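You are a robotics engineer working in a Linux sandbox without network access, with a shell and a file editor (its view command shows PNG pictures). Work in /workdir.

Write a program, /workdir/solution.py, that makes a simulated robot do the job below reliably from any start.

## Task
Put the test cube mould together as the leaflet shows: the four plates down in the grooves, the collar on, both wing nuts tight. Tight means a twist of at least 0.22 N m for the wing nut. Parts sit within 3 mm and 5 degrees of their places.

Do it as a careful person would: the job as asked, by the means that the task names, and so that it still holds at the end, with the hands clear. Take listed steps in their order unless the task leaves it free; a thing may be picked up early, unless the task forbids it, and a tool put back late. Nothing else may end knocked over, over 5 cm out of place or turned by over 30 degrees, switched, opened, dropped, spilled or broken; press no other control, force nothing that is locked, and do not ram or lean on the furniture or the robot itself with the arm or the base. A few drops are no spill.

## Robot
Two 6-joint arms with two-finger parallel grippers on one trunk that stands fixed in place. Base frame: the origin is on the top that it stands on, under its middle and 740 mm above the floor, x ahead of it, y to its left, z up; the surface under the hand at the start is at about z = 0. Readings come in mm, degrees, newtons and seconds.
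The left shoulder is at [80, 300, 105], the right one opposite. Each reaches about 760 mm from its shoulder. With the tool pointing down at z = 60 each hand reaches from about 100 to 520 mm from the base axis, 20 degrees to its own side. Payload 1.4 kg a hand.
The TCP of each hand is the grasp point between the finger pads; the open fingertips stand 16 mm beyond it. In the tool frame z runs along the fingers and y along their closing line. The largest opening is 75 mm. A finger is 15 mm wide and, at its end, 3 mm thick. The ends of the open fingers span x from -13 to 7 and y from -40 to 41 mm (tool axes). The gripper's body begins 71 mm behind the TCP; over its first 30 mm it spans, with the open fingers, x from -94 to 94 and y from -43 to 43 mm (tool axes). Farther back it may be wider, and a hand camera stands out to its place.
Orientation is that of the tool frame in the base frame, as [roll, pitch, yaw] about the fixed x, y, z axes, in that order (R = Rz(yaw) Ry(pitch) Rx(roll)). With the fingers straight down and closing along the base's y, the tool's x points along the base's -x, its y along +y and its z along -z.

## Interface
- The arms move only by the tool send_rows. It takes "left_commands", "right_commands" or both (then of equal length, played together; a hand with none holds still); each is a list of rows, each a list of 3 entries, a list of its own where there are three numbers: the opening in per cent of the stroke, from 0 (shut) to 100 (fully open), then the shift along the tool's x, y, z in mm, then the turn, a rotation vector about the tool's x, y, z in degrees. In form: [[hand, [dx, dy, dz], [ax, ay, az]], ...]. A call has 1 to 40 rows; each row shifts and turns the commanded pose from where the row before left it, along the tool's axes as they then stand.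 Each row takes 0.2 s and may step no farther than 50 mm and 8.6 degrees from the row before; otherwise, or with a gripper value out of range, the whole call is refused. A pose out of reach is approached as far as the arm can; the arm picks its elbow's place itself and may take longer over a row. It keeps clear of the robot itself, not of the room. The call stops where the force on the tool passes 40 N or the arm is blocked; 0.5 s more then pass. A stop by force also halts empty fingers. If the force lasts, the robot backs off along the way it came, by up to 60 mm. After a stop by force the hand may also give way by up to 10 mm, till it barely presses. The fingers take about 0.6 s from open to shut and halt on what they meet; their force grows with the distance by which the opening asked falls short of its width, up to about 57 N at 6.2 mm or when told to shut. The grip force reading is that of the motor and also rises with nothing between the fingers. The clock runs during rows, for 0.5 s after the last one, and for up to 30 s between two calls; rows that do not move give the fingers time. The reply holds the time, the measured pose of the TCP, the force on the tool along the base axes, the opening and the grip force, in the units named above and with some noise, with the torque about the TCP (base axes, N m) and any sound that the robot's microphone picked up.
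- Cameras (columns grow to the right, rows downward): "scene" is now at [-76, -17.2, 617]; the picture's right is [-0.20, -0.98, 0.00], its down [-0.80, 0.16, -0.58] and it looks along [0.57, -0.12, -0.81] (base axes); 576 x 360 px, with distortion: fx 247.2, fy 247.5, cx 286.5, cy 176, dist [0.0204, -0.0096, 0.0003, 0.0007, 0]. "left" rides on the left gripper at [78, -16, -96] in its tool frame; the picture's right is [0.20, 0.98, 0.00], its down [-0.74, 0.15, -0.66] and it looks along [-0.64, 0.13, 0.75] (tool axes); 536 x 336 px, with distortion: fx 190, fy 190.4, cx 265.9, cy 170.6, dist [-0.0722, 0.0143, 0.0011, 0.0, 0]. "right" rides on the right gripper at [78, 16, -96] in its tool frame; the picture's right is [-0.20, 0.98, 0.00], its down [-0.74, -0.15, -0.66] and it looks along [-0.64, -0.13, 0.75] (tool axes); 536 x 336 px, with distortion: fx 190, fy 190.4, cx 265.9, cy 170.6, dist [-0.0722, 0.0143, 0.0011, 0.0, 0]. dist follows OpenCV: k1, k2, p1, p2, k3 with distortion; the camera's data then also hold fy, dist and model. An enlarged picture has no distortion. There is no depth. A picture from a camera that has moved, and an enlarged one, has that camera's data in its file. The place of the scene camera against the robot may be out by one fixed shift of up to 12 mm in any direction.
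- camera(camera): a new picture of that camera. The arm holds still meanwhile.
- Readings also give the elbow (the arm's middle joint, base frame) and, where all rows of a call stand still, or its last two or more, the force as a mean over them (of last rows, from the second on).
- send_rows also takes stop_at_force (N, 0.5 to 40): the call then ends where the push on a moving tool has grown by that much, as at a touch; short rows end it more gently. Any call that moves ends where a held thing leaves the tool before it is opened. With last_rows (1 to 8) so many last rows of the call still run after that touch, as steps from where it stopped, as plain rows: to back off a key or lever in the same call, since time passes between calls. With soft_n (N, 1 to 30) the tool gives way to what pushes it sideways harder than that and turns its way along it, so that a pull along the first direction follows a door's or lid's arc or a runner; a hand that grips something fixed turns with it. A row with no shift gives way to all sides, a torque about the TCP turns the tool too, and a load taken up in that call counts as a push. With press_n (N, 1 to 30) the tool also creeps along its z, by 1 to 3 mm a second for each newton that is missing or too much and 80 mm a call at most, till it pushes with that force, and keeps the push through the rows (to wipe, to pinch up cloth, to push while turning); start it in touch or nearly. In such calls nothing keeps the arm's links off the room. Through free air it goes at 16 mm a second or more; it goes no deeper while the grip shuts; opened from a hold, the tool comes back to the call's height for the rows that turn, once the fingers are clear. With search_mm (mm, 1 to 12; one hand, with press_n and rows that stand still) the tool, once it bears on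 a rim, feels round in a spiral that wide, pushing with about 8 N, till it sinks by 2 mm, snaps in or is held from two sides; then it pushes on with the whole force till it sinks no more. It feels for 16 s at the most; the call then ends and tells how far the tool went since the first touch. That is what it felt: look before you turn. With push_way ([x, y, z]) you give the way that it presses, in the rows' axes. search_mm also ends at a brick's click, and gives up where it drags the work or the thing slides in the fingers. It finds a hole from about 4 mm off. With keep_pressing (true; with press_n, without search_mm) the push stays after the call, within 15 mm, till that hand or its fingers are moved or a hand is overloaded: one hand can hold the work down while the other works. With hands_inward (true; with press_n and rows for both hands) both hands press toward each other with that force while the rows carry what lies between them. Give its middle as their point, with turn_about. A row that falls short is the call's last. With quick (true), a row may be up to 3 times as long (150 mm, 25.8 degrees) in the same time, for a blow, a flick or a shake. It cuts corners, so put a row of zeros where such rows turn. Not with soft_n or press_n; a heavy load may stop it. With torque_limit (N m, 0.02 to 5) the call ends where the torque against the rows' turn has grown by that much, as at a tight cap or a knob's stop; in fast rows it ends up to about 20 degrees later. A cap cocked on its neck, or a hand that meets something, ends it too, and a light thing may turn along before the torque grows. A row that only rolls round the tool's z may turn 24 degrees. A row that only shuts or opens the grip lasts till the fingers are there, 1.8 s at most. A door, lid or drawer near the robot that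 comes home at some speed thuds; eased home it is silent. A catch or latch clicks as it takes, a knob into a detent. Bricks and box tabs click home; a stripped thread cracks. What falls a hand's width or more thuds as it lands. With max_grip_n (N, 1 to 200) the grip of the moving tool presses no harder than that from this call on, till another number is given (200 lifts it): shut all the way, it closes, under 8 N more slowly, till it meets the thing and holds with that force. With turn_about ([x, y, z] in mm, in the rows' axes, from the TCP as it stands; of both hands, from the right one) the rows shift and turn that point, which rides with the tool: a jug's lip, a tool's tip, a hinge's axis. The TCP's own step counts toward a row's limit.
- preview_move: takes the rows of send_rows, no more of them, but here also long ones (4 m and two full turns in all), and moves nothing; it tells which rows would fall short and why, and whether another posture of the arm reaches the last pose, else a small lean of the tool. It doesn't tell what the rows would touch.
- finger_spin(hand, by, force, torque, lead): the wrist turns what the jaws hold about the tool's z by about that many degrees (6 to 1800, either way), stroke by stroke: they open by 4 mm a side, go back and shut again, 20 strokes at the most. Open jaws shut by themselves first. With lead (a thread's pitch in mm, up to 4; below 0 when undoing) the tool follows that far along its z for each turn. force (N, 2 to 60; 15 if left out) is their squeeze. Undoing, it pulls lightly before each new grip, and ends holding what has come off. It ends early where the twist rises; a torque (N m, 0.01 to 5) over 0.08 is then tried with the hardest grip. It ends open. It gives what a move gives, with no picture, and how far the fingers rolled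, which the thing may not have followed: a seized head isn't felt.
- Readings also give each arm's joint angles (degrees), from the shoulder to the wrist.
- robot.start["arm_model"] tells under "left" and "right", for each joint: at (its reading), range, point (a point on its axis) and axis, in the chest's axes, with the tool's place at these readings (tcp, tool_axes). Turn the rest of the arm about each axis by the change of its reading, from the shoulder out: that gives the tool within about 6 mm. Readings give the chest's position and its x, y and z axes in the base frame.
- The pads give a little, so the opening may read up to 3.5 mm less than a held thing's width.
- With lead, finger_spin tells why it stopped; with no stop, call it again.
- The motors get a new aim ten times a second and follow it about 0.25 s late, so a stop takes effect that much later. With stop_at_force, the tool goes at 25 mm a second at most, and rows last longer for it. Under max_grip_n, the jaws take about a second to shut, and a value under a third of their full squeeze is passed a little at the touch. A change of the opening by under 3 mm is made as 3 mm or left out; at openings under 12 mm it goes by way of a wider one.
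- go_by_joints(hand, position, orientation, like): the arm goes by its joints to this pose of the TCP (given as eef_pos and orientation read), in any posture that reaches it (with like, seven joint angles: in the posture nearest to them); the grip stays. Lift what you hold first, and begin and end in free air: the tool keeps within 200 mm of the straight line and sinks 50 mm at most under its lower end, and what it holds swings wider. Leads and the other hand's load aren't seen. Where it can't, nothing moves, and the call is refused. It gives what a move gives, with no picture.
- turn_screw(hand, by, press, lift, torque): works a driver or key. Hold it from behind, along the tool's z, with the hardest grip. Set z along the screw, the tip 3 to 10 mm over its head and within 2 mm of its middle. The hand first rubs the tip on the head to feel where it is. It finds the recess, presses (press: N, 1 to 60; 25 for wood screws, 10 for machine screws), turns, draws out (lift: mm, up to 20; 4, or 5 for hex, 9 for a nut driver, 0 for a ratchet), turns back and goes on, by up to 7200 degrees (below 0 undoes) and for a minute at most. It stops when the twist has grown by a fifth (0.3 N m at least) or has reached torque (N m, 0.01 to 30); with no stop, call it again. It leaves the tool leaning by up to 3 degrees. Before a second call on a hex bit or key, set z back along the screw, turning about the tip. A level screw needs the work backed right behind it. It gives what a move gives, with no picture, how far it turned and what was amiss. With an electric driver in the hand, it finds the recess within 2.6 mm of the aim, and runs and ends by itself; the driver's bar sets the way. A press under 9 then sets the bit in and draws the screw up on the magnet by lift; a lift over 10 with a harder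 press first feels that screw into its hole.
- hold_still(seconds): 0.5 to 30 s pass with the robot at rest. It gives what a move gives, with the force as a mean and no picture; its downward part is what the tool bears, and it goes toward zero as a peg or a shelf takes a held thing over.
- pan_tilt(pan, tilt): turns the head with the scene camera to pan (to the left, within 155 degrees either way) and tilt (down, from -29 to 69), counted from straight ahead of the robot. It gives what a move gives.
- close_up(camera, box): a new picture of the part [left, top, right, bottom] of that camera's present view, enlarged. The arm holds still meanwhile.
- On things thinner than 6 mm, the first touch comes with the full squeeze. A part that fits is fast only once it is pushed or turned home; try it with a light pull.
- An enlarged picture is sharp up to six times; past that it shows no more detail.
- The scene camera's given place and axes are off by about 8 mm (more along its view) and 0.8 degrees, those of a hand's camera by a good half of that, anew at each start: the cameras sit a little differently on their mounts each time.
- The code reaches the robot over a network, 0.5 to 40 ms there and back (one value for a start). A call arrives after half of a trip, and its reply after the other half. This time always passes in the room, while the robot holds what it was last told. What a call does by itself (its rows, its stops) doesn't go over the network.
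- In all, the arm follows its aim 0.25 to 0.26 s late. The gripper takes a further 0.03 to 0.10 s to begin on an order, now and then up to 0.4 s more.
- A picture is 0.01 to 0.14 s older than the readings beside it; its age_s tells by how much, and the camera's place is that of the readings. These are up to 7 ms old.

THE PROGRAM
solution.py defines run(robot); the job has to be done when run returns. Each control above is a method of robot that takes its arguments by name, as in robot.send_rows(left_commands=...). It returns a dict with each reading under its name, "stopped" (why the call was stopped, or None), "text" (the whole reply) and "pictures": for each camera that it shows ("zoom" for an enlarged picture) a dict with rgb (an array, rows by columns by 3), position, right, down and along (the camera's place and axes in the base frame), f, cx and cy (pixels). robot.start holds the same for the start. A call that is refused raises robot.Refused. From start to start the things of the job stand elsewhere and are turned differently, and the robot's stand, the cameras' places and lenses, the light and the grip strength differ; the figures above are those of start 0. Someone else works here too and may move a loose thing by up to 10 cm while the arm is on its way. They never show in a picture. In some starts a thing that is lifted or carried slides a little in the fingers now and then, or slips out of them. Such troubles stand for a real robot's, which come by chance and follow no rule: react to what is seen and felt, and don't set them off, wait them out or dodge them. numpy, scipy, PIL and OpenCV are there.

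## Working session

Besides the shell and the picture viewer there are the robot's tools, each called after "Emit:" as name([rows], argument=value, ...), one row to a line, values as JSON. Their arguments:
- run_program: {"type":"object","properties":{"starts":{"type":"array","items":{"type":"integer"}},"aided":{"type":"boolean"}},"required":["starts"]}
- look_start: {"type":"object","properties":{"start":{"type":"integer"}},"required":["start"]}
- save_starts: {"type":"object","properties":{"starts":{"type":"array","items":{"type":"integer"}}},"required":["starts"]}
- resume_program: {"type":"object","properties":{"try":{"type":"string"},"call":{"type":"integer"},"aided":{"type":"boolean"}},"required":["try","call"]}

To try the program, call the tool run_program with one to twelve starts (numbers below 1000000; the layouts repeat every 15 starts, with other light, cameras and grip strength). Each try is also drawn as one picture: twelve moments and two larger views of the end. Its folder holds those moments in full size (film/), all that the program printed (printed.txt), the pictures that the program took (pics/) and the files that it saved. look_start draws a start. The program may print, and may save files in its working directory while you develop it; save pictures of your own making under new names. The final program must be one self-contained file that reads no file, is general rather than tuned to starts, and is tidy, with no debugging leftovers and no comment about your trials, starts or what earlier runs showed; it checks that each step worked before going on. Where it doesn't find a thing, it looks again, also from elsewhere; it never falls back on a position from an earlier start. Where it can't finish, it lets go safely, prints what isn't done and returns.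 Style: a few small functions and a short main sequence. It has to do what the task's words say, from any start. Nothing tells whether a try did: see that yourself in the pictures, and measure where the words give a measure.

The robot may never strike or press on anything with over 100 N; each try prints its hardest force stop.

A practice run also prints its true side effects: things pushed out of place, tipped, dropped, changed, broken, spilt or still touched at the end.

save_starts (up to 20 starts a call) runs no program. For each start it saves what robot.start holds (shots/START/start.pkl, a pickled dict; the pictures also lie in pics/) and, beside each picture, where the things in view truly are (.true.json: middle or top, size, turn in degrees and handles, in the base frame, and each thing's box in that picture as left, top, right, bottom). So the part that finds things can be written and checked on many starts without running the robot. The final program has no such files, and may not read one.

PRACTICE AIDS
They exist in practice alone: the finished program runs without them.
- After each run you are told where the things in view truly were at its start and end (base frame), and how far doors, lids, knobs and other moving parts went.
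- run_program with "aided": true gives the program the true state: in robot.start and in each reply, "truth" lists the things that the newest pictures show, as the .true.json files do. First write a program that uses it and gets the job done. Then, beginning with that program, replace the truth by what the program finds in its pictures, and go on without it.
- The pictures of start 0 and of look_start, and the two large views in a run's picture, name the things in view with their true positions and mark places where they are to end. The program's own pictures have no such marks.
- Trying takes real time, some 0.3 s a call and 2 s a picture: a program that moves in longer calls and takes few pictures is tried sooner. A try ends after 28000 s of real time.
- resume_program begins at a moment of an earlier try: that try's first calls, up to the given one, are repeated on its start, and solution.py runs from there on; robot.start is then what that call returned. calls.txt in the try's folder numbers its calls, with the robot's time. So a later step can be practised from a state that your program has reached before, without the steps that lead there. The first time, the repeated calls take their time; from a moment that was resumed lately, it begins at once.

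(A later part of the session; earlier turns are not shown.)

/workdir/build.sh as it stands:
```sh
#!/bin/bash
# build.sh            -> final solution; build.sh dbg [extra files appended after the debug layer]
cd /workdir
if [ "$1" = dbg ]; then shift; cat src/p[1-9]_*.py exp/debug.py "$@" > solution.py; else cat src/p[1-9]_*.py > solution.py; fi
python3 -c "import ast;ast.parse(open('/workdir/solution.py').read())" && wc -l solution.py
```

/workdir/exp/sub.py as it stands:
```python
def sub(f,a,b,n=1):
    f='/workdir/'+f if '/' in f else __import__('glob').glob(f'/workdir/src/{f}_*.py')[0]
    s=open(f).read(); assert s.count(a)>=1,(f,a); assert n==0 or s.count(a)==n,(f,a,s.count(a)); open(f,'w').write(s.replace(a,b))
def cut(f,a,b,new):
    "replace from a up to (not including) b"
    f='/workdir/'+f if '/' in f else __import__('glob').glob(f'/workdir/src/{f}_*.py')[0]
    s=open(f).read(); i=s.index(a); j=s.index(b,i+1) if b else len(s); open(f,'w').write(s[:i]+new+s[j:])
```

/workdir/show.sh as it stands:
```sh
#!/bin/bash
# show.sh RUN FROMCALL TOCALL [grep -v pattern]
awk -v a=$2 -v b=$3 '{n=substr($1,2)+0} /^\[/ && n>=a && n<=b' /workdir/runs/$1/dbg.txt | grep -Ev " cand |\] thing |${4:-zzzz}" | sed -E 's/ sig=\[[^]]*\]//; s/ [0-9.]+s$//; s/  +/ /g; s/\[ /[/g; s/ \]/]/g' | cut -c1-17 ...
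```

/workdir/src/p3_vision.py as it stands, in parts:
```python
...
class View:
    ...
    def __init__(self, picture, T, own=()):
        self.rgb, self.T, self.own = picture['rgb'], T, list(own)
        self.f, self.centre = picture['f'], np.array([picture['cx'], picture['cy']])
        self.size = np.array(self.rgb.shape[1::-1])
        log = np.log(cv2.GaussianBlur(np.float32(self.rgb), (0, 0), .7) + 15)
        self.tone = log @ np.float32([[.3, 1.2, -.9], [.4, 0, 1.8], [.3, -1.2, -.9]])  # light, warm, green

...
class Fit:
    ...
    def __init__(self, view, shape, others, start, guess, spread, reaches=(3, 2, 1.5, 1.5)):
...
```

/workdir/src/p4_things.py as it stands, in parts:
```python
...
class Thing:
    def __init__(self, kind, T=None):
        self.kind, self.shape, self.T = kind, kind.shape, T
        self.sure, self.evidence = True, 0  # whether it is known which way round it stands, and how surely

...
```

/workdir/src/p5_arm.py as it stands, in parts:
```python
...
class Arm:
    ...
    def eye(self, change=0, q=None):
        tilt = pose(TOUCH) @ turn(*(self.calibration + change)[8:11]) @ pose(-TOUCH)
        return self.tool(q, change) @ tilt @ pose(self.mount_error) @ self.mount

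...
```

```bash
cd /workdir && python3 - <<'E'
exec(open('exp/sub.py').read())
sub('p4','def __init__(self, kind, T=None):','def __init__(self, kind, T=np.eye(4)):')
E
./build.sh dbg; head -30 runs/014_start4/dbg.txt | cut -c1-180
```

```text
1626 solution.py
[3 t10] swing left n=2 to [-27. -15.  85.  80.  57. 103.] miss [-0.  -0.4  0.3 -0.1  0.  -0.1]
[4 t10] fit#1 jaws sc=0.56 su=1 (-0.9,0.3,-0.5|-0.0,-0.2,-0.1) d=[-0.9  0.3 -0.6 -0.  -0.2 -0.1] sig=[6.  6.  6.  0.2 0.2 0.2] 0.4s
[4 t10] fingers left True [ 0.9 -0.3  0.6]
[5 t12] grip left 0 -> 0.0 force 40.1
[8 t22] swing right n=2 to [-27. -15.  85.  80.  57. 103.] miss [-0.  -0.1 -0.2 -0.   0.3 -0.2]
[9 t22] fit#2 jaws sc=0.52 su=3 (-6.2,-5.1,6.0|0.1,-0.0,0.1) d=[-6.2 -5.1  6.   0.1 -0.   0.1] sig=[6.  6.  6.  0.2 0.2 0.2] 0.3s
[9 t22] fingers right True [ 6.2  5.1 -6. ]
[10 t24] grip right 0 -> 0.0 force 44.4
[11 t25] swing left n=1 to [-27. -15.  85.  80.  57. 103.] miss [ 0.1  0.2 -0.  -0.1 -0.1 -0.2]
[12 t25] cand base (216.9,63.7,0.0|0.0,0.0,96.0) (222.9,15.7,0.0|0.0,0.0,96.0) (606.9,717.7,0.0|0.0,0.0,-177.0) (636.9,195.7,0.0|0.0,0.0,90.0)
[13 t25] fit#3 base sc=0.80 su=11 (220.6,13.2,0.7|0.1,-1.2,-84.5) d=[  3.5 -49.6   0.7  -1.2  -0.2  -0.5] sig=[27.7 24.8 16.   3.2  4.1  5.5] 0.8s
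[13 t25] cand side (351.9,276.7,0.0|0.0,0.0,0.0) (327.9,276.7,0.0|0.0,0.0,0.0)
[14 t25] fit#4 side sc=0.75 su=6 (366.9,295.4,3.3|0.4,-0.2,1.3) d=[14.9 18.5  3.3  0.4 -0.2  1.3] sig=[14.4 14.7  1.7  0.4  0.4  4.9] 0.7s
[14 t25] notch -1.60
[15 t25] fit#5 side sc=0.31 su=2 (345.8,287.3,0.1|-0.0,-0.1,0.6) d=[17.9 10.6  0.1 -0.  -0.1  0.6] sig=[13.7 13.5  0.8  0.3  0.3  4.7] 0.8s
[15 t25] cand nut (431.7,32.8,8.0|90.0,0.0,-116.7) (347.7,192.9,8.0|90.0,0.0,116.4) (215.9,245.7,0.0|0.0,0.0,154.7) (268.4,275.7,0.0|0.0,0.0,0.0)
[16 t25] fit#6 nut sc=0.76 su=2 (426.9,48.9,7.9|89.6,-0.4,-115.3) d=[-4.9 15.8 -0.  -0.2  0.5  1.4] sig=[14.6 14.5  1.4  3.   3.  10.1] 0.8s
[16 t25] Traceback (most recent call last):
  File "solution.py", line 1621, in run
    try: _resume(_Robot(robot), RESUME) if 'RESUME' in globals() else _run(_Robot(robot))
                                                                      ~~~~^^^^^^^^^^^^^^^
  File "solution.py", line 1487, in run
    bench.survey()
    ~~~~~~~~~~~~^^
  File "solution.py", line 1526, in g
    r = f(self, *a, **k)
  File "solution.py", line 1112, in survey
    self.seek([(arm, q + turned * np.eye(6)[0]) for turned in (0, 20) for q in LOOKOUTS for arm in self.arms], 4)
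    ~~~~~~~~~^^^^^^^^^^^^^^^^^^^^^^^^^^^^^^^^^^^^^^^^^^^^^^^^^^^^^^^^^^^^^^^^^^^^^^^^^^^^^^^^^^^^^^^^^^^^^^^^^^^^
  File "solution.py", line 1093, in seek
```

Emit:
run_program(starts=[4,1])

```text
start 4: the program ran to its end; ended at 2034 s after 853 calls; force stops 0; side effects: none; picture: runs/015_start4/film.png
truly, at the start (base frame, mm): mould base middle [214.0, 20.0, 44.0], turned -86.0 degrees; grooved side middle [365.0, 277.0, 25.0], turned -1.0 degrees; grooved side middle [216.0, 352.0, 25.0], turned -93.0 degrees; cross plate middle [235.0, -224.0, 29.0], turned -90.0 degrees; cross plate middle [235.0, -268.0, 29.0], turned -90.0 degrees; cross plate middle [235.0, -312.0, 29.0], turned -90.0 degrees; cross plate middle [235.0, -356.0, 29.0], turned -90.0 degrees; filling collar middle [439.0, -203.0, 10.0], turned -73.0 degrees; wing nut middle [413.0, 43.0, 8.0], turned -116.0 degrees; wing nut middle [353.0, 200.0, 8.0], turned 118.0 degrees; leaflet middle [664.0, 71.0, 133.0], turned -92.0 degrees
truly, at the end (base frame, mm): mould base middle [234.0, 57.0, 44.0], turned -93.0 degrees; grooved side middle [264.0, 56.0, 33.0], turned -93.0 degrees; grooved side middle [205.0, 59.0, 33.0], turned 87.0 degrees; cross plate middle [237.0, 86.0, 33.0], turned -93.0 degrees; cross plate middle [230.0, -27.0, 33.0], turned -93.0 degrees; cross plate middle [240.0, 141.0, 33.0], turned -93.0 degrees; cross plate middle [233.0, 29.0, 33.0], turned -93.0 degrees; filling collar middle [235.0, 57.0, 68.0], turned -93.0 degrees; wing nut middle [221.0, 47.0, 22.0], turned -126.0 degrees; wing nut middle [241.0, 177.0, 97.0], turned -146.0 degrees
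Giving up: it does not work with a nut
Not done: 2 x nut

start 1: the program ran to its end; ended at 909 s after 417 calls; force stops 4, the hardest at 64 N; side effects: none; picture: runs/015_start1/film.png
truly, at the start (base frame, mm): mould base middle [350.0, 245.0, 44.0], turned 172.0 degrees; grooved side middle [325.0, 475.0, 25.0], turned -89.0 degrees; grooved side middle [141.0, 479.0, 25.0], turned 9.0 degrees; cross plate middle [235.0, -24.0, 29.0], turned -90.0 degrees; cross plate middle [235.0, -68.0, 29.0], turned -90.0 degrees; cross plate middle [235.0, -112.0, 29.0], turned -90.0 degrees; cross plate middle [235.0, -156.0, 29.0], turned -90.0 degrees; filling collar middle [428.0, 11.0, 10.0], turned -122.0 degrees; wing nut middle [491.0, 385.0, 8.0], turned 50.0 degrees; wing nut middle [437.0, 435.0, 8.0], turned 85.0 degrees; leaflet middle [672.0, 149.0, 133.0], turned -86.0 degrees
truly, at the end (base frame, mm): mould base middle [351.0, 245.0, 44.0], turned 172.0 degrees; grooved side middle [347.0, 216.0, 33.0], turned 172.0 degrees; grooved side middle [355.0, 274.0, 33.0], turned -8.0 degrees; cross plate middle [378.0, 241.0, 33.0], turned -8.0 degrees; cross plate middle [434.0, 233.0, 33.0], turned 172.0 degrees; cross plate middle [323.0, 249.0, 33.0], turned 173.0 degrees; cross plate middle [268.0, 256.0, 33.0], turned 173.0 degrees; filling collar middle [351.0, 245.0, 68.0], turned 172.0 degrees; wing nut middle [491.0, 385.0, 8.0], turned 50.0 degrees; wing nut middle [124.0, 141.0, 8.0], turned -99.0 degrees
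Giving up: it does not work with a nut
The hands may not be clear: the left arm was stopped on its way
Not done: 2 x nut
```

```bash
cd /workdir; for s in 4 1; do echo == $s; grep -E "SURVEY|HOME|TROUBLE|STOPPED|SCREW|WORK nut|plan nut|real" runs/015_start$s/dbg.txt | sed -E 's/  +/ /g' | cut -c1-210; done
```

```text
== 4
[32 t49] SURVEY base[214. 19. 45.] side[362. 279. 25.] nut[412. 45. 8.] nut[351. 201. 7.] leaflet[645. 77. 132.] collar[ 441. -202. 10.] rack[ 238. -292. 7.] side[213. 352. 25.] plate[ 237. -225. 29.] plate[ 23
[60 t104] HOME side
[88 t164] HOME side
[148 t321] TROUBLE the plate does not go in
[217 t479] TROUBLE the plate does not go in
[281 t651] TROUBLE the plate does not go in
[353 t835] HOME plate
[392 t928] HOME plate
[424 t995] HOME plate
[500 t1175] TROUBLE the plate does not go in
[539 t1247] HOME plate
[571 t1318] HOME collar
[571 t1318] plan nut at [412.5 45. 7.8] relays=False: cost 1.7 right grasp 3 -> 12 0.3s
[571 t1318] plan nut at [351.6 201.6 7.2] relays=False: cost 2.6 left grasp 15 -> 6 0.3s
[597 t1388] WORK nut to 1.5 False n=6 z=[0.4 0.1 0.2 0.2 0.2 0.2 0.2] first=[ 0.3 -1.2 0.4 -0.7 0.3 0.5] last=[ 0.6 -0.8 0.2 -0.7 0.5 -0.1]
[611 t1423] WORK nut to 1.5 False n=6 z=[1.8 2.3 2.3 2.3 2.2 2.1 2.1] first=[ 0.1 -1.5 1.8 -1.1 0.1 0.1] last=[ 0.5 -0.7 2.1 -0.3 0.1 -0.7]
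[625 t1459] WORK nut to 1.5 False n=6 z=[2.6 2.9 2.8 2.8 2.9 2.9 2.5] first=[-0.7 -1. 2.6 -1.1 0. -0.1] last=[ 0.3 -0.2 2.5 -0.1 0.6 -0.1]
[627 t1460] TROUBLE the nut does not go in
[636 t1483] plan nut at [351.4 201.8 7.1] relays=False: cost 2.6 left grasp 15 -> 6 0.3s
[636 t1483] plan nut at [114.3 135.6 9.5] relays=False: cost inf left grasp 0 -> 0 0.3s
[666 t1571] WORK nut to 1.5 False n=7 z=[1.4 0.2 0.3 0.2 0.5 0.5 0.4 0.7] first=[ 0.1 -0.8 1.4 -0.9 0.1 -0.1] last=[ 1.2 -1.5 0.7 -0.7 0.6 -0.3]
[679 t1606] WORK nut to 1.5 False n=6 z=[-1.1 -1.1 -1.1 -1.3 -0.9 0.1 0.2] first=[ 0.1 -0.8 -1.1 -0.2 0.4 0.1] last=[ 2.2 -2. 0.2 -1.1 0.2 -0.5]
[694 t1644] WORK nut to 1.5 False n=7 z=[ 0.2 -0.9 -1.2 -1. -1.2 -0.9 -0.6 -1.1] first=[ 0.7 -0.1 0.2 -0.1 -0.5 0.1] last=[ 1.2 -2.1 -1.1 -0.7 0.4 -0.4]
[696 t1645] TROUBLE the nut does not go in
[704 t1672] plan nut at [114.1 135.9 9.5] relays=False: cost 2.3 left grasp 5 -> 5 0.3s
[704 t1672] plan nut at [203.4 191.6 7.7] relays=False: cost 1.7 left grasp 3 -> 4 0.3s
[734 t1755] WORK nut to 1.5 False n=6 z=[1.2 1.4 1.8 1.8 1.9 1.5 1.9] first=[-0.2 -1.8 1.2 -0.8 -0. 0.3] last=[ 0.3 -0.9 1.9 -0.5 0.6 0. ]
[738 t1759] STOPPED send_rows stopped in row 4 (left hand): the held thing left the tool; the commanded pose is now the measured one
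[738 t1759] TROUBLE the left hand met something
[739 t1763] STOPPED send_rows stopped in row 10 (left hand): the held thing left the tool; the commanded pose is now the measured one
[739 t1763] TROUBLE the nut slipped out of the fingers
[808 t1921] plan nut at [113.9 135.9 9.5] relays=False: cost 2.3 left grasp 5 -> 5 0.3s
[808 t1921] plan nut at [237.5 176.4 8.4] relays=False: cost inf left grasp 0 -> 0 0.3s
[827 t1967] STOPPED send_rows stopped in row 6 (left hand): the held thing left the tool; the commanded pose is now the measured one
[827 t1967] TROUBLE the left hand met something
[828 t1972] STOPPED send_rows stopped in row 12 (left hand): the held thing left the tool; the commanded pose is now the measured one
[828 t1972] TROUBLE the nut slipped out of the fingers
[852 t2022] plan nut at [237.6 176.6 8.4] relays=False: cost inf left grasp 0 -> 0 0.3s
[852 t2022] plan nut at [ 238.1 -378.8 11.8] relays=False: cost inf left grasp 0 -> 0 0.3s
[852 t2022] plan nut at [237.6 176.6 8.4] relays=True: cost inf left grasp 0 -> 0 2.1s
[852 t2022] plan nut at [ 238.1 -378.8 11.8] relays=True: cost inf left grasp 0 -> 0 2.1s
[852 t2022] TROUBLE no way found to move a nut
[852 t2022] TROUBLE it does not work with a nut
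[853 t2034] real 2875s
== 1
[56 t118] SURVEY base[348. 250. 45.] collar[431. 16. 10.] leaflet[654. 160. 132.] rack[240. -90. 7.] side[319. 479. 25.] nut[486. 392. 8.] nut[432. 441. 8.] side[133. 479. 25.] plate[239. -24. 29.] plate[239. -
[101 t222] HOME side
[128 t276] HOME side
[153 t321] HOME plate
[209 t459] TROUBLE the plate does not go in
[252 t547] HOME plate
[279 t600] HOME plate
[312 t669] HOME plate
[338 t725] HOME collar
[338 t725] plan nut at [484.4 392.7 7.8] relays=False: cost inf left grasp 0 -> 0 0.2s
[338 t725] plan nut at [429.5 442. 7.7] relays=False: cost inf left grasp 0 -> 0 0.2s
[338 t725] plan nut at [484.4 392.7 7.8] relays=True: cost inf left grasp 0 -> 0 2.0s
[338 t725] plan nut at [429.5 442. 7.7] relays=True: cost 9.7 left grasp 17 -> (132.1,139.7,8.0|90.0,0.0,-98.9) 2.0s
[362 t776] plan nut at [484.2 392.8 7.8] relays=False: cost inf left grasp 0 -> 0 0.2s
[362 t776] plan nut at [121.3 140.1 7.5] relays=False: cost inf left grasp 0 -> 0 0.2s
[362 t776] plan nut at [484.2 392.8 7.8] relays=True: cost inf left grasp 0 -> 0 1.4s
[362 t776] plan nut at [121.3 140.1 7.5] relays=True: cost inf left grasp 0 -> 0 1.4s
[362 t776] TROUBLE no way found to move a nut
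[369 t800] plan nut at [121.3 140. 7.6] relays=False: cost inf left grasp 0 -> 0 0.2s
[369 t800] plan nut at [484.1 392.5 8. ] relays=False: cost inf left grasp 0 -> 0 0.2s
[369 t800] plan nut at [121.3 140. 7.6] relays=True: cost inf left grasp 0 -> 0 1.5s
[369 t800] plan nut at [484.1 392.5 8. ] relays=True: cost 15.6 left grasp 17 -> (132.7,43.7,8.0|90.0,-0.0,132.1) 1.5s
[386 t831] TROUBLE the nut was not caught
[386 t831] plan nut at [121.3 140. 7.5] relays=False: cost inf left grasp 0 -> 0 0.2s
[386 t831] plan nut at [484.2 392.7 7.6] relays=False: cost inf left grasp 0 -> 0 0.2s
[386 t831] plan nut at [121.3 140. 7.5] relays=True: cost inf left grasp 0 -> 0 1.5s
[386 t831] plan nut at [484.2 392.7 7.6] relays=True: cost inf left grasp 0 -> 0 1.6s
[386 t831] TROUBLE no way found to move a nut
[392 t840] plan nut at [483.9 393.1 7.5] relays=False: cost inf left grasp 0 -> 0 0.2s
[392 t840] plan nut at [121.5 142. 8.2] relays=False: cost 2.3 left grasp 5 -> 38 0.2s
[399 t853] TROUBLE the nut is not where it was
[408 t878] plan nut at [483.8 393.3 7.5] relays=False: cost inf left grasp 0 -> 0 0.2s
[408 t878] plan nut at [517.7 308.8 11.9] relays=False: cost 0.8 left grasp 2 -> 1 0.2s
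[412 t901] STOPPED send_rows stopped in row 16 (left hand): the force on the tool passed its limit at 42 N (the readings are from after the stop); the commanded pose is now the measured one
[412 t901] TROUBLE the left arm was stopped on its way
[412 t901] plan nut at [483.8 393.3 7.5] relays=False: cost inf left grasp 0 -> 0 0.2s
[412 t901] plan nut at [517.7 308.8 11.9] relays=False: cost 0.8 left grasp 2 -> 1 0.2s
[414 t904] STOPPED send_rows stopped in row 4 (left hand): the force on the tool passed its limit at 64 N (the readings are from after the stop); the commanded pose is now the measured one
[414 t904] TROUBLE the left arm was stopped on its way
[414 t904] plan nut at [483.8 393.3 7.5] relays=False: cost inf left grasp 0 -> 0 0.2s
[414 t904] plan nut at [517.7 308.8 11.9] relays=False: cost 0.8 left grasp 2 -> 1 0.2s
[416 t907] STOPPED send_rows stopped in row 5 (left hand): the force on the tool passed its limit at 44 N (the readings are from after the stop); the commanded pose is now the measured one
[416 t907] TROUBLE the left arm was stopped on its way
[416 t907] TROUBLE it does not work with a nut
[417 t908] STOPPED send_rows stopped in row 5 (left hand): the force on the tool passed its limit at 56 N (the readings are from after the stop); the commanded pose is now the measured one
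[417 t908] TROUBLE the left arm was stopped on its way
[417 t908] real 978s
```

View /workdir/runs/015_start4/film.png

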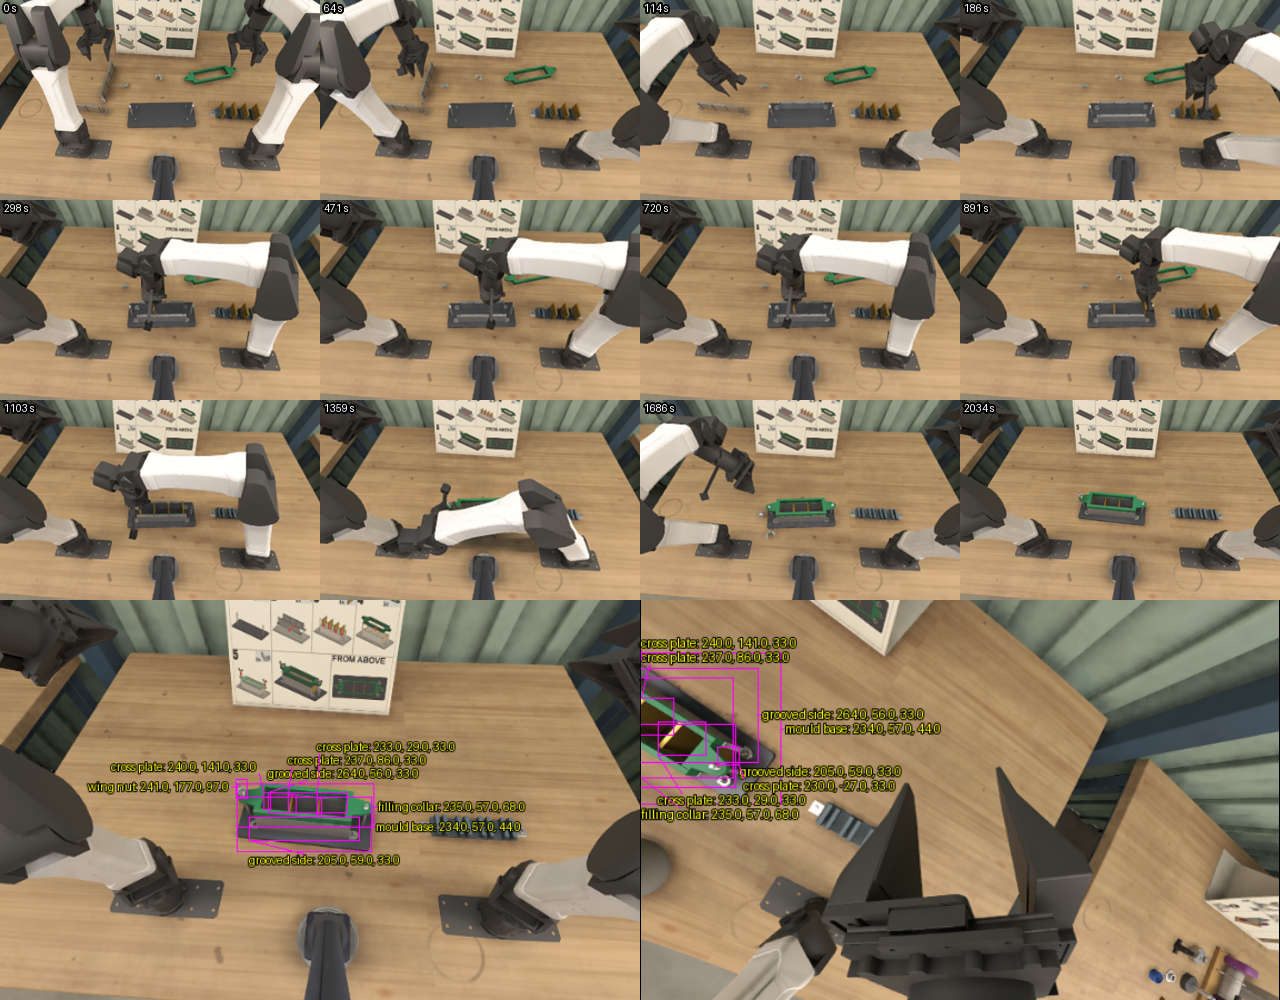

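```bash
cd /workdir && ./show.sh 015_start4 88 150 'swing|  line|grip|notch' | cut -c1-200; echo; grep "WORK plate" runs/015_start*/dbg.txt | sed -E 's/  +/ /g; s/runs.015_start//; s/.dbg.txt//' | cut -c1-190
```

```text
[88 t164] fit#33 side sc=0.74 su=3 (183.2,16.2,8.9|-0.3,-0.4,-85.2) d=[-1.2 -1.4 0.8 -0.2 -0.1 -0.]
[88 t164] HOME side
[88 t164] plan plate at [237.5 -225.5 28.8] relays=False: cost 0.6 right grasp 1 -> 2
[88 t164] plan plate at [238. -269.5 28.9] relays=False: cost 3.2 right grasp 0 -> 3
[88 t164] plan plate at [238.6 -313.5 29.] relays=False: cost inf left grasp 0 -> 0
[88 t164] plan plate at [239.2 -357.5 29.1] relays=False: cost 3.3 right grasp 0 -> 3
[94 t187] fit#34 plate sc=0.80 su=2 (235.6,-226.4,6.0|-0.6,0.3,0.5) d=[-1.8 -0.7 2.3 -0.5 0.3 -0.2]
[96 t190] fit#35 plate sc=0.78 su=1 (235.3,-225.2,4.5|-0.4,0.5,0.2) d=[-0.6 0.2 0.6 -0.1 0.6 -0.1]
[97 t191] settle right (234.7,-224.6,74.9|-179.7,12.8,-179.8) miss [-0.3 -0.5 0.3 -0.1 -0.1 0.2]
[98 t193] settle right (234.7,-224.6,53.9|-179.7,12.8,-179.8) miss [-0.5 -0.2 -0.3 -0. 0. 0.1]
[101 t196] fit#36 plate sc=0.79 su=3 (235.5,-224.6,33.7|-0.7,0.5,-0.2) d=[-0.6 0.1 -0.6 -0.4 0.3 -0.5]
[101 t196] fit#37 plate sc=0.79 su=1 (235.7,-224.6,33.0|-0.6,0.9,-0.2) d=[-0.2 -0. -1.3 -0.3 0.7 -0.5]
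[101 t196] held moved [0.7 0.2 0.5 0.5 0.3 0.4] w 5.5
[104 t206] fit#38 mould sc=0.68 su=10 (210.9,20.2,0.2|-0.9,0.6,-85.4) d=[-2.6 -0.9 0.4 0.7 0.7 -0.4]
[106 t209] fit#39 mould sc=0.68 su=5 (213.6,20.8,0.5|-0.5,0.2,-85.3) d=[-0.2 0.2 0.7 0.3 0.2 -0.2]
[107 t209] fit#40 plate sc=0.77 su=0 (212.9,47.6,70.5|-0.7,-4.3,4.8) d=[-0.1 -0. 0. -0.1 0.4 -0.1]
[107 t209] fit#41 plate sc=0.77 su=0 (212.9,47.6,70.5|-0.7,-4.2,4.9) d=[-0. -0. -0. -0.1 0.4 -0.]
[107 t209] held moved [-0. 0. -0. 0.1 0.4 0.] w 5.5
[109 t212] settle right (207.6,47.8,112.6|179.7,18.4,-174.6) miss [0. 0. -0.5 0.1 0.3 -0.1]
[117 t244] WORK plate to 6 False n=7 z=[-1.1 -2.6 -2.8 -3.1 -3.1 -3. -2.6 -2.8] first=[1. 0.3 -1.1 0.1 -4.9 0.2] last=[1.3 -0.7 -2.8 -0.3 -5.7 6.6]
[119 t245] fit#42 mould sc=0.68 su=2 (214.3,20.4,-0.0|-0.4,-0.1,-85.1) d=[0.4 0. 0.1 0. 0. -0.1]
[120 t245] fit#43 plate sc=0.78 su=0 (212.8,48.7,65.7|-0.1,-4.6,5.4) d=[-0. 0. 0. -0.1 0.1 0.1]
[120 t245] fit#44 plate sc=0.78 su=0 (212.6,48.7,65.9|-0.1,-4.7,5.4) d=[-0.2 0. 0.3 -0.1 -0. 0.]
[120 t245] held moved [-0. 0. -0. 0. 0.1 -0.1] w 5.5
[124 t251] settle right (207.6,47.8,112.5|179.6,18.5,-174.7) miss [0.8 0.1 0.4 0.2 -0.1 -0.]
[132 t283] WORK plate to 6 False n=7 z=[-1.3 -2.4 -2.5 -2.7 -2.8 -2.9 -2.9 -3.] first=[1. 0.1 -1.3 0.1 -5.1 -0.1] last=[1.6 -1.6 -3. -0.5 -5.7 6.3]
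[134 t284] fit#45 mould sc=0.68 su=2 (213.7,19.9,-0.5|-0.4,-0.2,-85.0) d=[-0.2 -0.3 -0.3 -0.1 0. 0.]
[135 t284] fit#46 plate sc=0.78 su=0 (213.3,49.1,66.4|-0.1,-4.8,5.2) d=[0.1 0. -0.1 -0.1 -0.1 0.1]
[135 t284] fit#47 plate sc=0.78 su=0 (213.4,49.1,66.2|-0.1,-4.7,5.2) d=[0.3 -0. -0.3 -0. -0. 0.1]
[135 t284] held moved [-0. 0. 0.1 0. -0.1 -0.1] w 5.5
[139 t290] settle right (207.6,47.8,112.6|179.6,18.4,-174.8) miss [0. 0.8 0.9 0.2 0. 0.4]
[146 t319] WORK plate to 6 False n=6 z=[-1.8 -2.5 -2.4 -2.5 -2.6 -2.5 -2.4] first=[0.5 0.2 -1.8 0.1 -4.9 -0.2] last=[0.8 -0.4 -2.4 -0.4 -5.6 6.]
[148 t321] fit#48 mould sc=0.68 su=3 (214.2,19.9,-0.3|-0.4,-0.2,-85.1) d=[0.4 -0.4 -0.2 -0. 0. -0.]
[148 t321] TROUBLE the plate does not go in
[148 t321] PRINT Once more: the plate does not go in

1:[149 t313] WORK plate to 6 True n=1 z=[-3.5 -6.5] first=[-1.7 0. -3.5 0.2 4.8 -0.1] last=[-0.8 0.2 -6.5 0.4 5.4 0.7]
1:[150 t318] WORK plate to 48 True n=0 z=[-49.9] first=[ -1.9 -0.1 -49.9 -0. 0.1 0.1] last=[ -1.9 -0.1 -49.9 -0. 0.1 0.1]
1:[181 t387] WORK plate to 6 False n=6 z=[3. 3.3 3.4 3.1 3.5 3.4 3.3] first=[-1. -0.2 3. -0.5 5. -0.2] last=[ 0.5 -2.8 3.3 -0.5 5. 6.3]
1:[195 t424] WORK plate to 6 False n=6 z=[2.8 3.2 3.2 3.2 3.6 3.2 3. ] first=[-1.3 0.1 2.8 -0.7 5. 0.1] last=[ 0.6 -2.5 3. -0.7 4.7 6.1]
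1:[207 t458] WORK plate to 6 False n=6 z=[1.7 2.2 2.4 2.5 2.4 2.7 2.4] first=[-1.3 0.5 1.7 -0.3 5. 0.2] last=[-0.3 -2.2 2.4 -0.3 5.2 5.9]
1:[248 t539] WORK plate to 6 True n=4 z=[-0.4 -1.7 -3.6 -4.7 -6.3] first=[-0.5 0.7 -0.4 0.2 4.9 0.1] last=[ 1. 1.1 -6.3 0.3 4. 0.8]
1:[249 t543] WORK plate to 48 True n=0 z=[-49.8] first=[ -0. 0.9 -49.8 0.2 0.3 0.8] last=[ -0. 0.9 -49.8 0.2 0.3 0.8]
1:[275 t592] WORK plate to 6 True n=2 z=[-1.2 -3.6 -6.1] first=[ 0.8 1. -1.2 0.6 4.8 -0.2] last=[ 0.8 1.2 -6.1 0.6 5.5 0.6]
1:[276 t596] WORK plate to 48 True n=0 z=[-50.8] first=[ 0.3 1.2 -50.8 0.2 0.5 0.5] last=[ 0.3 1.2 -50.8 0.2 0.5 0.5]
1:[308 t661] WORK plate to 6 True n=1 z=[-2.2 -6. ] first=[-0.8 0. -2.2 0.1 4.8 0.2] last=[-1.4 0.8 -6. 0.5 5.5 1.1]
1:[309 t666] WORK plate to 48 True n=0 z=[-49.5] first=[ -0.7 0.7 -49.5 0.1 -0.3 1.5] last=[ -0.7 0.7 -49.5 0.1 -0.3 1.5]
4:[117 t244] WORK plate to 6 False n=7 z=[-1.1 -2.6 -2.8 -3.1 -3.1 -3. -2.6 -2.8] first=[ 1. 0.3 -1.1 0.1 -4.9 0.2] last=[ 1.3 -0.7 -2.8 -0.3 -5.7 6.6]
4:[132 t283] WORK plate to 6 False n=7 z=[-1.3 -2.4 -2.5 -2.7 -2.8 -2.9 -2.9 -3. ] first=[ 1. 0.1 -1.3 0.1 -5.1 -0.1] last=[ 1.6 -1.6 -3. -0.5 -5.7 6.3]
4:[146 t319] WORK plate to 6 False n=6 z=[-1.8 -2.5 -2.4 -2.5 -2.6 -2.5 -2.4] first=[ 0.5 0.2 -1.8 0.1 -4.9 -0.2] last=[ 0.8 -0.4 -2.4 -0.4 -5.6 6. ]
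4:[187 t405] WORK plate to 6 False n=6 z=[-1.7 -2.1 -2.5 -2.7 -2.8 -2.6 -2.6] first=[ 1.3 -0.2 -1.7 -0.1 -5.1 0.3] last=[ 0.8 -0.8 -2.6 -0.4 -5.4 6.2]
4:[201 t441] WORK plate to 6 False n=6 z=[-1. -1.8 -2.3 -2.4 -2.4 -2.2 -2.4] first=[ 1.8 -0.7 -1. -0.2 -5.1 0.1] last=[ 0.5 -1.7 -2.4 -0.5 -5.4 6.4]
4:[215 t478] WORK plate to 6 False n=6 z=[-1.5 -1.6 -2. -2.1 -2.1 -2.3 -2. ] first=[ 1.4 -1. -1.5 -0.1 -4.9 0.2] last=[ 1.5 -0.1 -2. -0.2 -5.4 6.3]
4:[255 t582] WORK plate to 6 False n=6 z=[-0.9 -0.9 -1. -1.3 -1.4 -1.5 -1.7] first=[-1.7 0.4 -0.9 -0. 5.3 -0. ] last=[-2.5 3.5 -1.7 1. 6.3 6. ]
4:[267 t616] WORK plate to 6 False n=6 z=[-1. -1.5 -1.6 -1.7 -1.7 -2. -2. ] first=[-0.8 -0.1 -1. 0. 4.9 -0.2] last=[-0.3 -0.9 -2. 0.2 5.8 4. ]
4:[279 t650] WORK plate to 6 False n=6 z=[-1.4 -2. -2.2 -2.2 -2.4 -2.8 -3. ] first=[-1. -0.3 -1.4 -0.1 5. 0.2] last=[-0. -0.8 -3. 0.1 5.8 3.7]
4:[318 t750] WORK plate to 6 False n=6 z=[-2.5 -2.7 -3. -3.1 -3.3 -3.2 -3.2] first=[ 1.1 -0.5 -2.5 -0.1 -5. -0. ] last=[-0.3 1.4 -3.2 0.7 -5.1 3.7]
4:[335 t796] WORK plate to 6 False n=9 z=[ 1.1 1.4 -0.4 -1.8 -3.1 -3.4 -3.4 -3.5 -3.6 -3.6] first=[ 0.9 -2.2 1.1 -0.2 -4.9 0.3] last=[-0.2 1.4 -3.6 0.5 -4.9 3.7]
4:[349 t827] WORK plate to 6 True n=6 z=[-1. -2.2 -2.6 -3. -3.3 -5.5 -8.3] first=[ 0.2 0.3 -1. 0. -5. 0.1] last=[-1.9 0.9 -8.3 0.3 -2.6 1.6]
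4:[350 t831] WORK plate to 48 True n=0 z=[-50.9] first=[ -1.9 1. -50.9 -0.1 -0.1 1.2] last=[ -1.9 1. -50.9 -0.1 -0.1 1.2]
4:[377 t898] WORK plate to 6 False n=6 z=[-1.3 -1.8 -1.9 -2. -2.1 -2. -2. ] first=[ 1.5 -0.2 -1.3 -0. -5.1 -0. ] last=[ 0.7 -0.1 -2. 0. -5.4 5.9]
4:[388 t921] WORK plate to 6 True n=5 z=[-1.4 -1.8 -2.9 -4.6 -5.8 -6.2] first=[ 1.5 -0. -1.4 0.1 -5.2 -0.1] last=[-1.2 1.2 -6.2 0.3 -2.1 1.1]
4:[389 t925] WORK plate to 48 True n=0 z=[-49.9] first=[ -2.2 1.5 -49.9 0.2 0. 0.8] last=[ -2.2 1.5 -49.9 0.2 0. 0.8]
4:[420 t987] WORK plate to 6 True n=4 z=[-1.5 -2.1 -2.1 -4.3 -6.4] first=[ 1.1 0.8 -1.5 0.1 -5. -0.2] last=[-1.5 0.9 -6.4 -0.2 -3.8 1. ]
4:[421 t991] WORK plate to 48 True n=0 z=[-50.3] first=[ -1.8 1.3 -50.3 0. 0.3 0.8] last=[ -1.8 1.3 -50.3 0. 0.3 0.8]
4:[472 t1103] WORK plate to 6 False n=6 z=[-1.8 -2. -1.9 -2.1 -1.9 -2.1 -2.2] first=[ 0.8 -1. -1.8 -0.3 -5.2 -0. ] last=[ 1.7 -1.5 -2.2 -0.4 -5.3 5.9]
4:[484 t1137] WORK plate to 6 False n=6 z=[-1.8 -2.5 -2.4 -1.9 -2. -2.3 -2.2] first=[ 2.1 0.3 -1.8 0. -5.2 -0.2] last=[ 3.4 0. -2.2 -0. -5.7 6. ]
4:[498 t1173] WORK plate to 6 False n=6 z=[-1.9 -2.8 -2.9 -2.8 -2.8 -3.1 -2.6] first=[ 2.1 -2.3 -1.9 -0.4 -5.4 0. ] last=[ 3.7 -1.1 -2.6 -0.1 -6. 6. ]
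4:[535 t1239] WORK plate to 6 True n=3 z=[-1.2 -3.2 -5.1 -6.6] first=[ 1. 0. -1.2 0. -4.9 0.1] last=[ 0. 0.3 -6.6 0.1 -3.7 0.9]
4:[536 t1244] WORK plate to 48 True n=0 z=[-50.4] first=[ -0.2 0.8 -50.4 0.2 -0.4 0.8] last=[ -0.2 0.8 -50.4 0.2 -0.4 0.8]
```

```bash
cd /workdir && ./show.sh 015_start4 571 612 'swing|notch' | cut -c1-170; echo ...; ./show.sh 015_start4 715 740 'swing|notch' | cut -c1-170
```

```text
[571 t1318] fit#166 collar sc=0.86 su=1 (213.1,19.9,57.5|0.3,0.1,95.4) d=[-1.2 -0. -0.3 -0. -0.1 0.4]
[571 t1318] HOME collar
[571 t1318] plan nut at [412.5 45. 7.8] relays=False: cost 1.7 right grasp 3 -> 12
[571 t1318] plan nut at [351.6 201.6 7.2] relays=False: cost 2.6 left grasp 15 -> 6
[572 t1320] grip right 57 -> 57.0 force 0.1
[575 t1330] fit#167 nut sc=0.76 su=3 (423.5,37.8,5.2|90.1,-0.5,-116.2) d=[0.4 -1.9 -2.7 -0.2 -0.3 -0.1]
[577 t1333] fit#168 nut sc=0.66 su=1 (423.0,39.8,8.2|90.1,-0.1,-116.0) d=[-0.2 0.4 0.9 0.1 -0.1 0.1]
[578 t1335] line right {'stop_at_force': 25} miss [0.4 0.5 1.5 -0.1 0.1 -0.] F=[1.4 4.1 1.4] w=57.0 
[579 t1336] line right miss [-0.1 0.3 -0.8 -0.1 0.1 0.] F=[3.5 6.1 -0.1] w=57.0 
[579 t1336] settle right (402.0,49.9,35.6|-179.7,40.1,154.1) miss [-0.1 0.3 -0.8 -0.1 0.1 0.]
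[580 t1338] line right {'stop_at_force': 22} miss [0.1 -0.1 -0.8 0.3 -0.1 -0.] F=[0.6 0.9 2.1] w=57.0 
[580 t1338] settle right (402.0,49.9,17.6|-179.7,40.1,154.1) miss [0.1 -0.1 -0.8 0.3 -0.1 -0.]
[581 t1339] grip right 0 -> 37.6 force 57.7
[582 t1341] line right miss [0.3 0.9 0.7 0.3 -0.3 0.] F=[-0.9 -1.9 -3.] w=37.6 
[583 t1341] fit#169 nut sc=0.58 su=10 (422.8,40.4,35.7|89.6,0.2,-115.5) d=[-0.8 0.5 -2. 0.2 0.5 0.4]
[583 t1341] fit#170 nut sc=0.60 su=2 (421.0,41.7,36.0|89.1,0.2,-115.6) d=[-2.5 1.7 -1.6 0.4 0.9 0.4]
[583 t1341] held moved [1.9 0.1 0.9 -0.3 0.5 -0.4] w 37.6
[586 t1354] fit#171 mould sc=0.79 su=13 (212.4,22.2,2.7|-0.5,0.6,-84.5) d=[-1.3 1.9 2.9 0.7 0.1 0.5]
[588 t1356] fit#172 mould sc=0.79 su=5 (213.1,20.0,-0.5|-0.4,0.1,-84.8) d=[-0.9 0.1 -0.3 0.1 -0.1 0.2]
[589 t1356] fit#173 nut sc=0.59 su=1 (203.3,137.2,102.2|2.2,-0.4,94.9) d=[-0.3 0. 0.6 -0. 1.8 0.2]
[589 t1356] fit#174 nut sc=0.58 su=2 (203.0,136.6,105.0|1.6,-0.6,95.5) d=[-0.7 -0.6 3.4 0.2 1.3 0.8]
[589 t1356] held moved [0.4 -0. -0.5 0.2 -1.8 -0.] w 37.6
[590 t1358] line right {'stop_at_force': 25} miss [-0.1 0.3 0.3 0.1 0.2 0.3] F=[0.2 0.1 1.6] w=37.6 
[590 t1358] settle right (193.1,138.4,111.1|-179.5,-50.7,4.5) miss [-0.1 0.3 0.3 0.1 0.2 0.3]
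[591 t1360] line right miss [0.9 0.5 2.3 -0.2 -0.7 0.5] F=[-0.3 1.2 2.2] w=37.6 
[597 t1388] WORK nut to 1.5 False n=6 z=[0.4 0.1 0.2 0.2 0.2 0.2 0.2] first=[0.3 -1.2 0.4 -0.7 0.3 0.5] last=[0.6 -0.8 0.2 -0.7 0.5 -0.1]
[598 t1389] line right miss [0.3 0.3 -0.9 -0.1 0.4 -0.1] F=[0.5 1.6 -2.1] w=37.6 
[599 t1389] fit#175 mould sc=0.79 su=8 (213.6,19.2,0.6|-0.4,0.1,-84.9) d=[-0.3 -0.6 0.8 0.1 -0.1 0.1]
[600 t1389] fit#176 nut sc=0.61 su=0 (203.8,138.3,93.6|0.9,-0.3,94.8) d=[-0. -0. 0.2 0.6 0.1 -0.3]
[600 t1389] fit#177 nut sc=0.61 su=2 (203.4,137.9,95.7|1.0,-0.6,96.0) d=[-0.4 -0.5 2.3 0.9 0.2 1.]
[600 t1389] held moved [0.2 0. -0.2 0.2 -0. 0.6] w 37.6
[601 t1391] line right miss [0.6 0.4 0.4 -0.3 -0.4 0.3] F=[-0.2 3.8 2.5] w=37.6 
[602 t1392] line right miss [0.1 0.5 1.3 -0.1 -0.3 0.4] F=[1. 7.4 -2.4] w=37.6 
[603 t1393] line right miss [0.2 0.4 0.3 -0.3 -0. 0.3] F=[1.8 -6.3 -2.2] w=37.6 
[604 t1394] line right miss [0.4 0. -0.2 -0.4 -0.1 0.1] F=[1.9 -4.1 1.4] w=37.6 
[604 t1394] settle right (193.1,138.5,110.8|179.6,-50.7,5.5) miss [0.4 0. -0.2 -0.4 -0.1 0.1]
[605 t1396] line right miss [1.2 0.2 3.8 -0. -1.1 0.1] F=[0.7 -5.5 3.1] w=37.6 
[611 t1423] WORK nut to 1.5 False n=6 z=[1.8 2.3 2.3 2.3 2.2 2.1 2.1] first=[0.1 -1.5 1.8 -1.1 0.1 0.1] last=[0.5 -0.7 2.1 -0.3 0.1 -0.7]
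[612 t1424] line right miss [-0.3 0.2 -2.4 0.2 0.5 -0.3] F=[1.5 6.2 -2.] w=37.6 
...
[715 t1700] grip left 0 -> 37.9 force 58.0
[716 t1702] line left miss [5.5 1.8 -3.2 0.6 -1.6 -0.5] F=[0.6 0.6 -2.] w=37.6 
[717 t1702] fit#205 nut sc=0.55 su=13 (203.1,184.3,31.2|88.8,-2.2,157.6) d=[-0.5 0. 0.1 -1.3 -4.1 -2.9]
[717 t1702] fit#206 nut sc=0.54 su=8 (203.8,186.9,31.7|86.7,-3.4,159.3) d=[-0. 2.8 1.1 1. -3.7 -1.5]
[717 t1702] held moved [-0.2 -0.4 0. -1.5 0.4 5.] w 37.6
[720 t1718] fit#207 mould sc=0.84 su=21 (210.0,20.8,2.1|-1.0,-0.1,-84.5) d=[-3.2 0.4 2.2 -0.2 0.5 0.4]
[722 t1720] fit#208 mould sc=0.82 su=5 (213.7,21.6,-0.4|-0.3,0.1,-84.8) d=[0.1 0.9 -0.4 0.1 -0.1 0.1]
[723 t1720] fit#209 nut sc=0.74 su=2 (203.5,140.1,98.5|-0.1,-1.4,-26.0) d=[0.1 -0. -0.2 -0.4 -1.7 -1.]
[723 t1720] fit#210 nut sc=0.74 su=1 (203.5,140.0,98.5|-0.0,-1.5,-26.0) d=[0.1 -0. -0.3 -0.4 -1.9 -1.]
[723 t1720] held moved [-0.2 -0. 0.1 0.5 -0.3 2.] w 37.6
[724 t1722] line left {'stop_at_force': 25} miss [0.2 0.3 -1.2 0.2 0.3 0.2] F=[0.5 -0.1 2.1] w=37.5 
[725 t1724] line left miss [0.5 0. -0.3 0.4 -0.2 -0.2] F=[0.5 0.8 -1.9] w=37.5 
[726 t1725] line left miss [-0.3 0.5 0.6 -0. -0. 0.1] F=[3.8 -0.3 0.] w=37.5 
[727 t1726] line left miss [0.7 -0. 0. -0.1 0.1 0.1] F=[-2.7 -1.5 -0.8] w=37.5 
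[727 t1726] settle left (207.8,151.0,112.5|172.3,-49.1,-103.7) miss [0.7 -0. 0. -0.1 0.1 0.1]
[728 t1728] line left miss [-0.9 -1.3 3.2 -0.8 0.3 0.3] F=[1. 6.3 7.3] w=37.5 
[734 t1755] WORK nut to 1.5 False n=6 z=[1.2 1.4 1.8 1.8 1.9 1.5 1.9] first=[-0.2 -1.8 1.2 -0.8 -0. 0.3] last=[0.3 -0.9 1.9 -0.5 0.6 0.]
[735 t1756] line left miss [0.4 0.6 1.1 -0.1 -0.4 0.2] F=[-0.2 -0.1 -2.1] w=37.5 
[736 t1756] fit#211 mould sc=0.79 su=14 (214.2,21.0,0.3|-0.3,-0.0,-84.6) d=[0.6 0.4 0.4 -0. -0.2 0.2]
[737 t1756] fit#212 nut sc=0.79 su=4 (204.8,142.1,95.3|1.5,-0.0,-26.7) d=[0.2 0.7 -0.4 1.4 -0.9 -2.]
[737 t1756] fit#213 nut sc=0.79 su=1 (204.7,142.0,95.0|1.6,0.1,-26.8) d=[0.2 0.7 -0.7 1.5 -0.9 -2.2]
[737 t1756] held moved [-0.7 -0.1 -0.2 -1.2 -1.8 1.5] w 37.5
[738 t1759] STOPPED send_rows stopped in row 4 (left hand): the held thing left the tool; the commanded pose is now the measured one
[738 t1759] line left miss [-0.5 0.6 0.9 -0.8 -1.6 -0.6] F=[-1.1 0.8 -0.8] w=3.3 stopped in row 4 (left hand): the held thing left the tool; the commanded pose is now the
[738 t1759] TROUBLE the left hand met something
[738 t1759] PRINT Once more: the left hand met something
[739 t1763] STOPPED send_rows stopped in row 10 (left hand): the held thing left the tool; the commanded pose is now the measured one
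[739 t1763] TROUBLE the nut slipped out of the fingers
[739 t1763] PRINT Once more: the nut slipped out of the fingers
```

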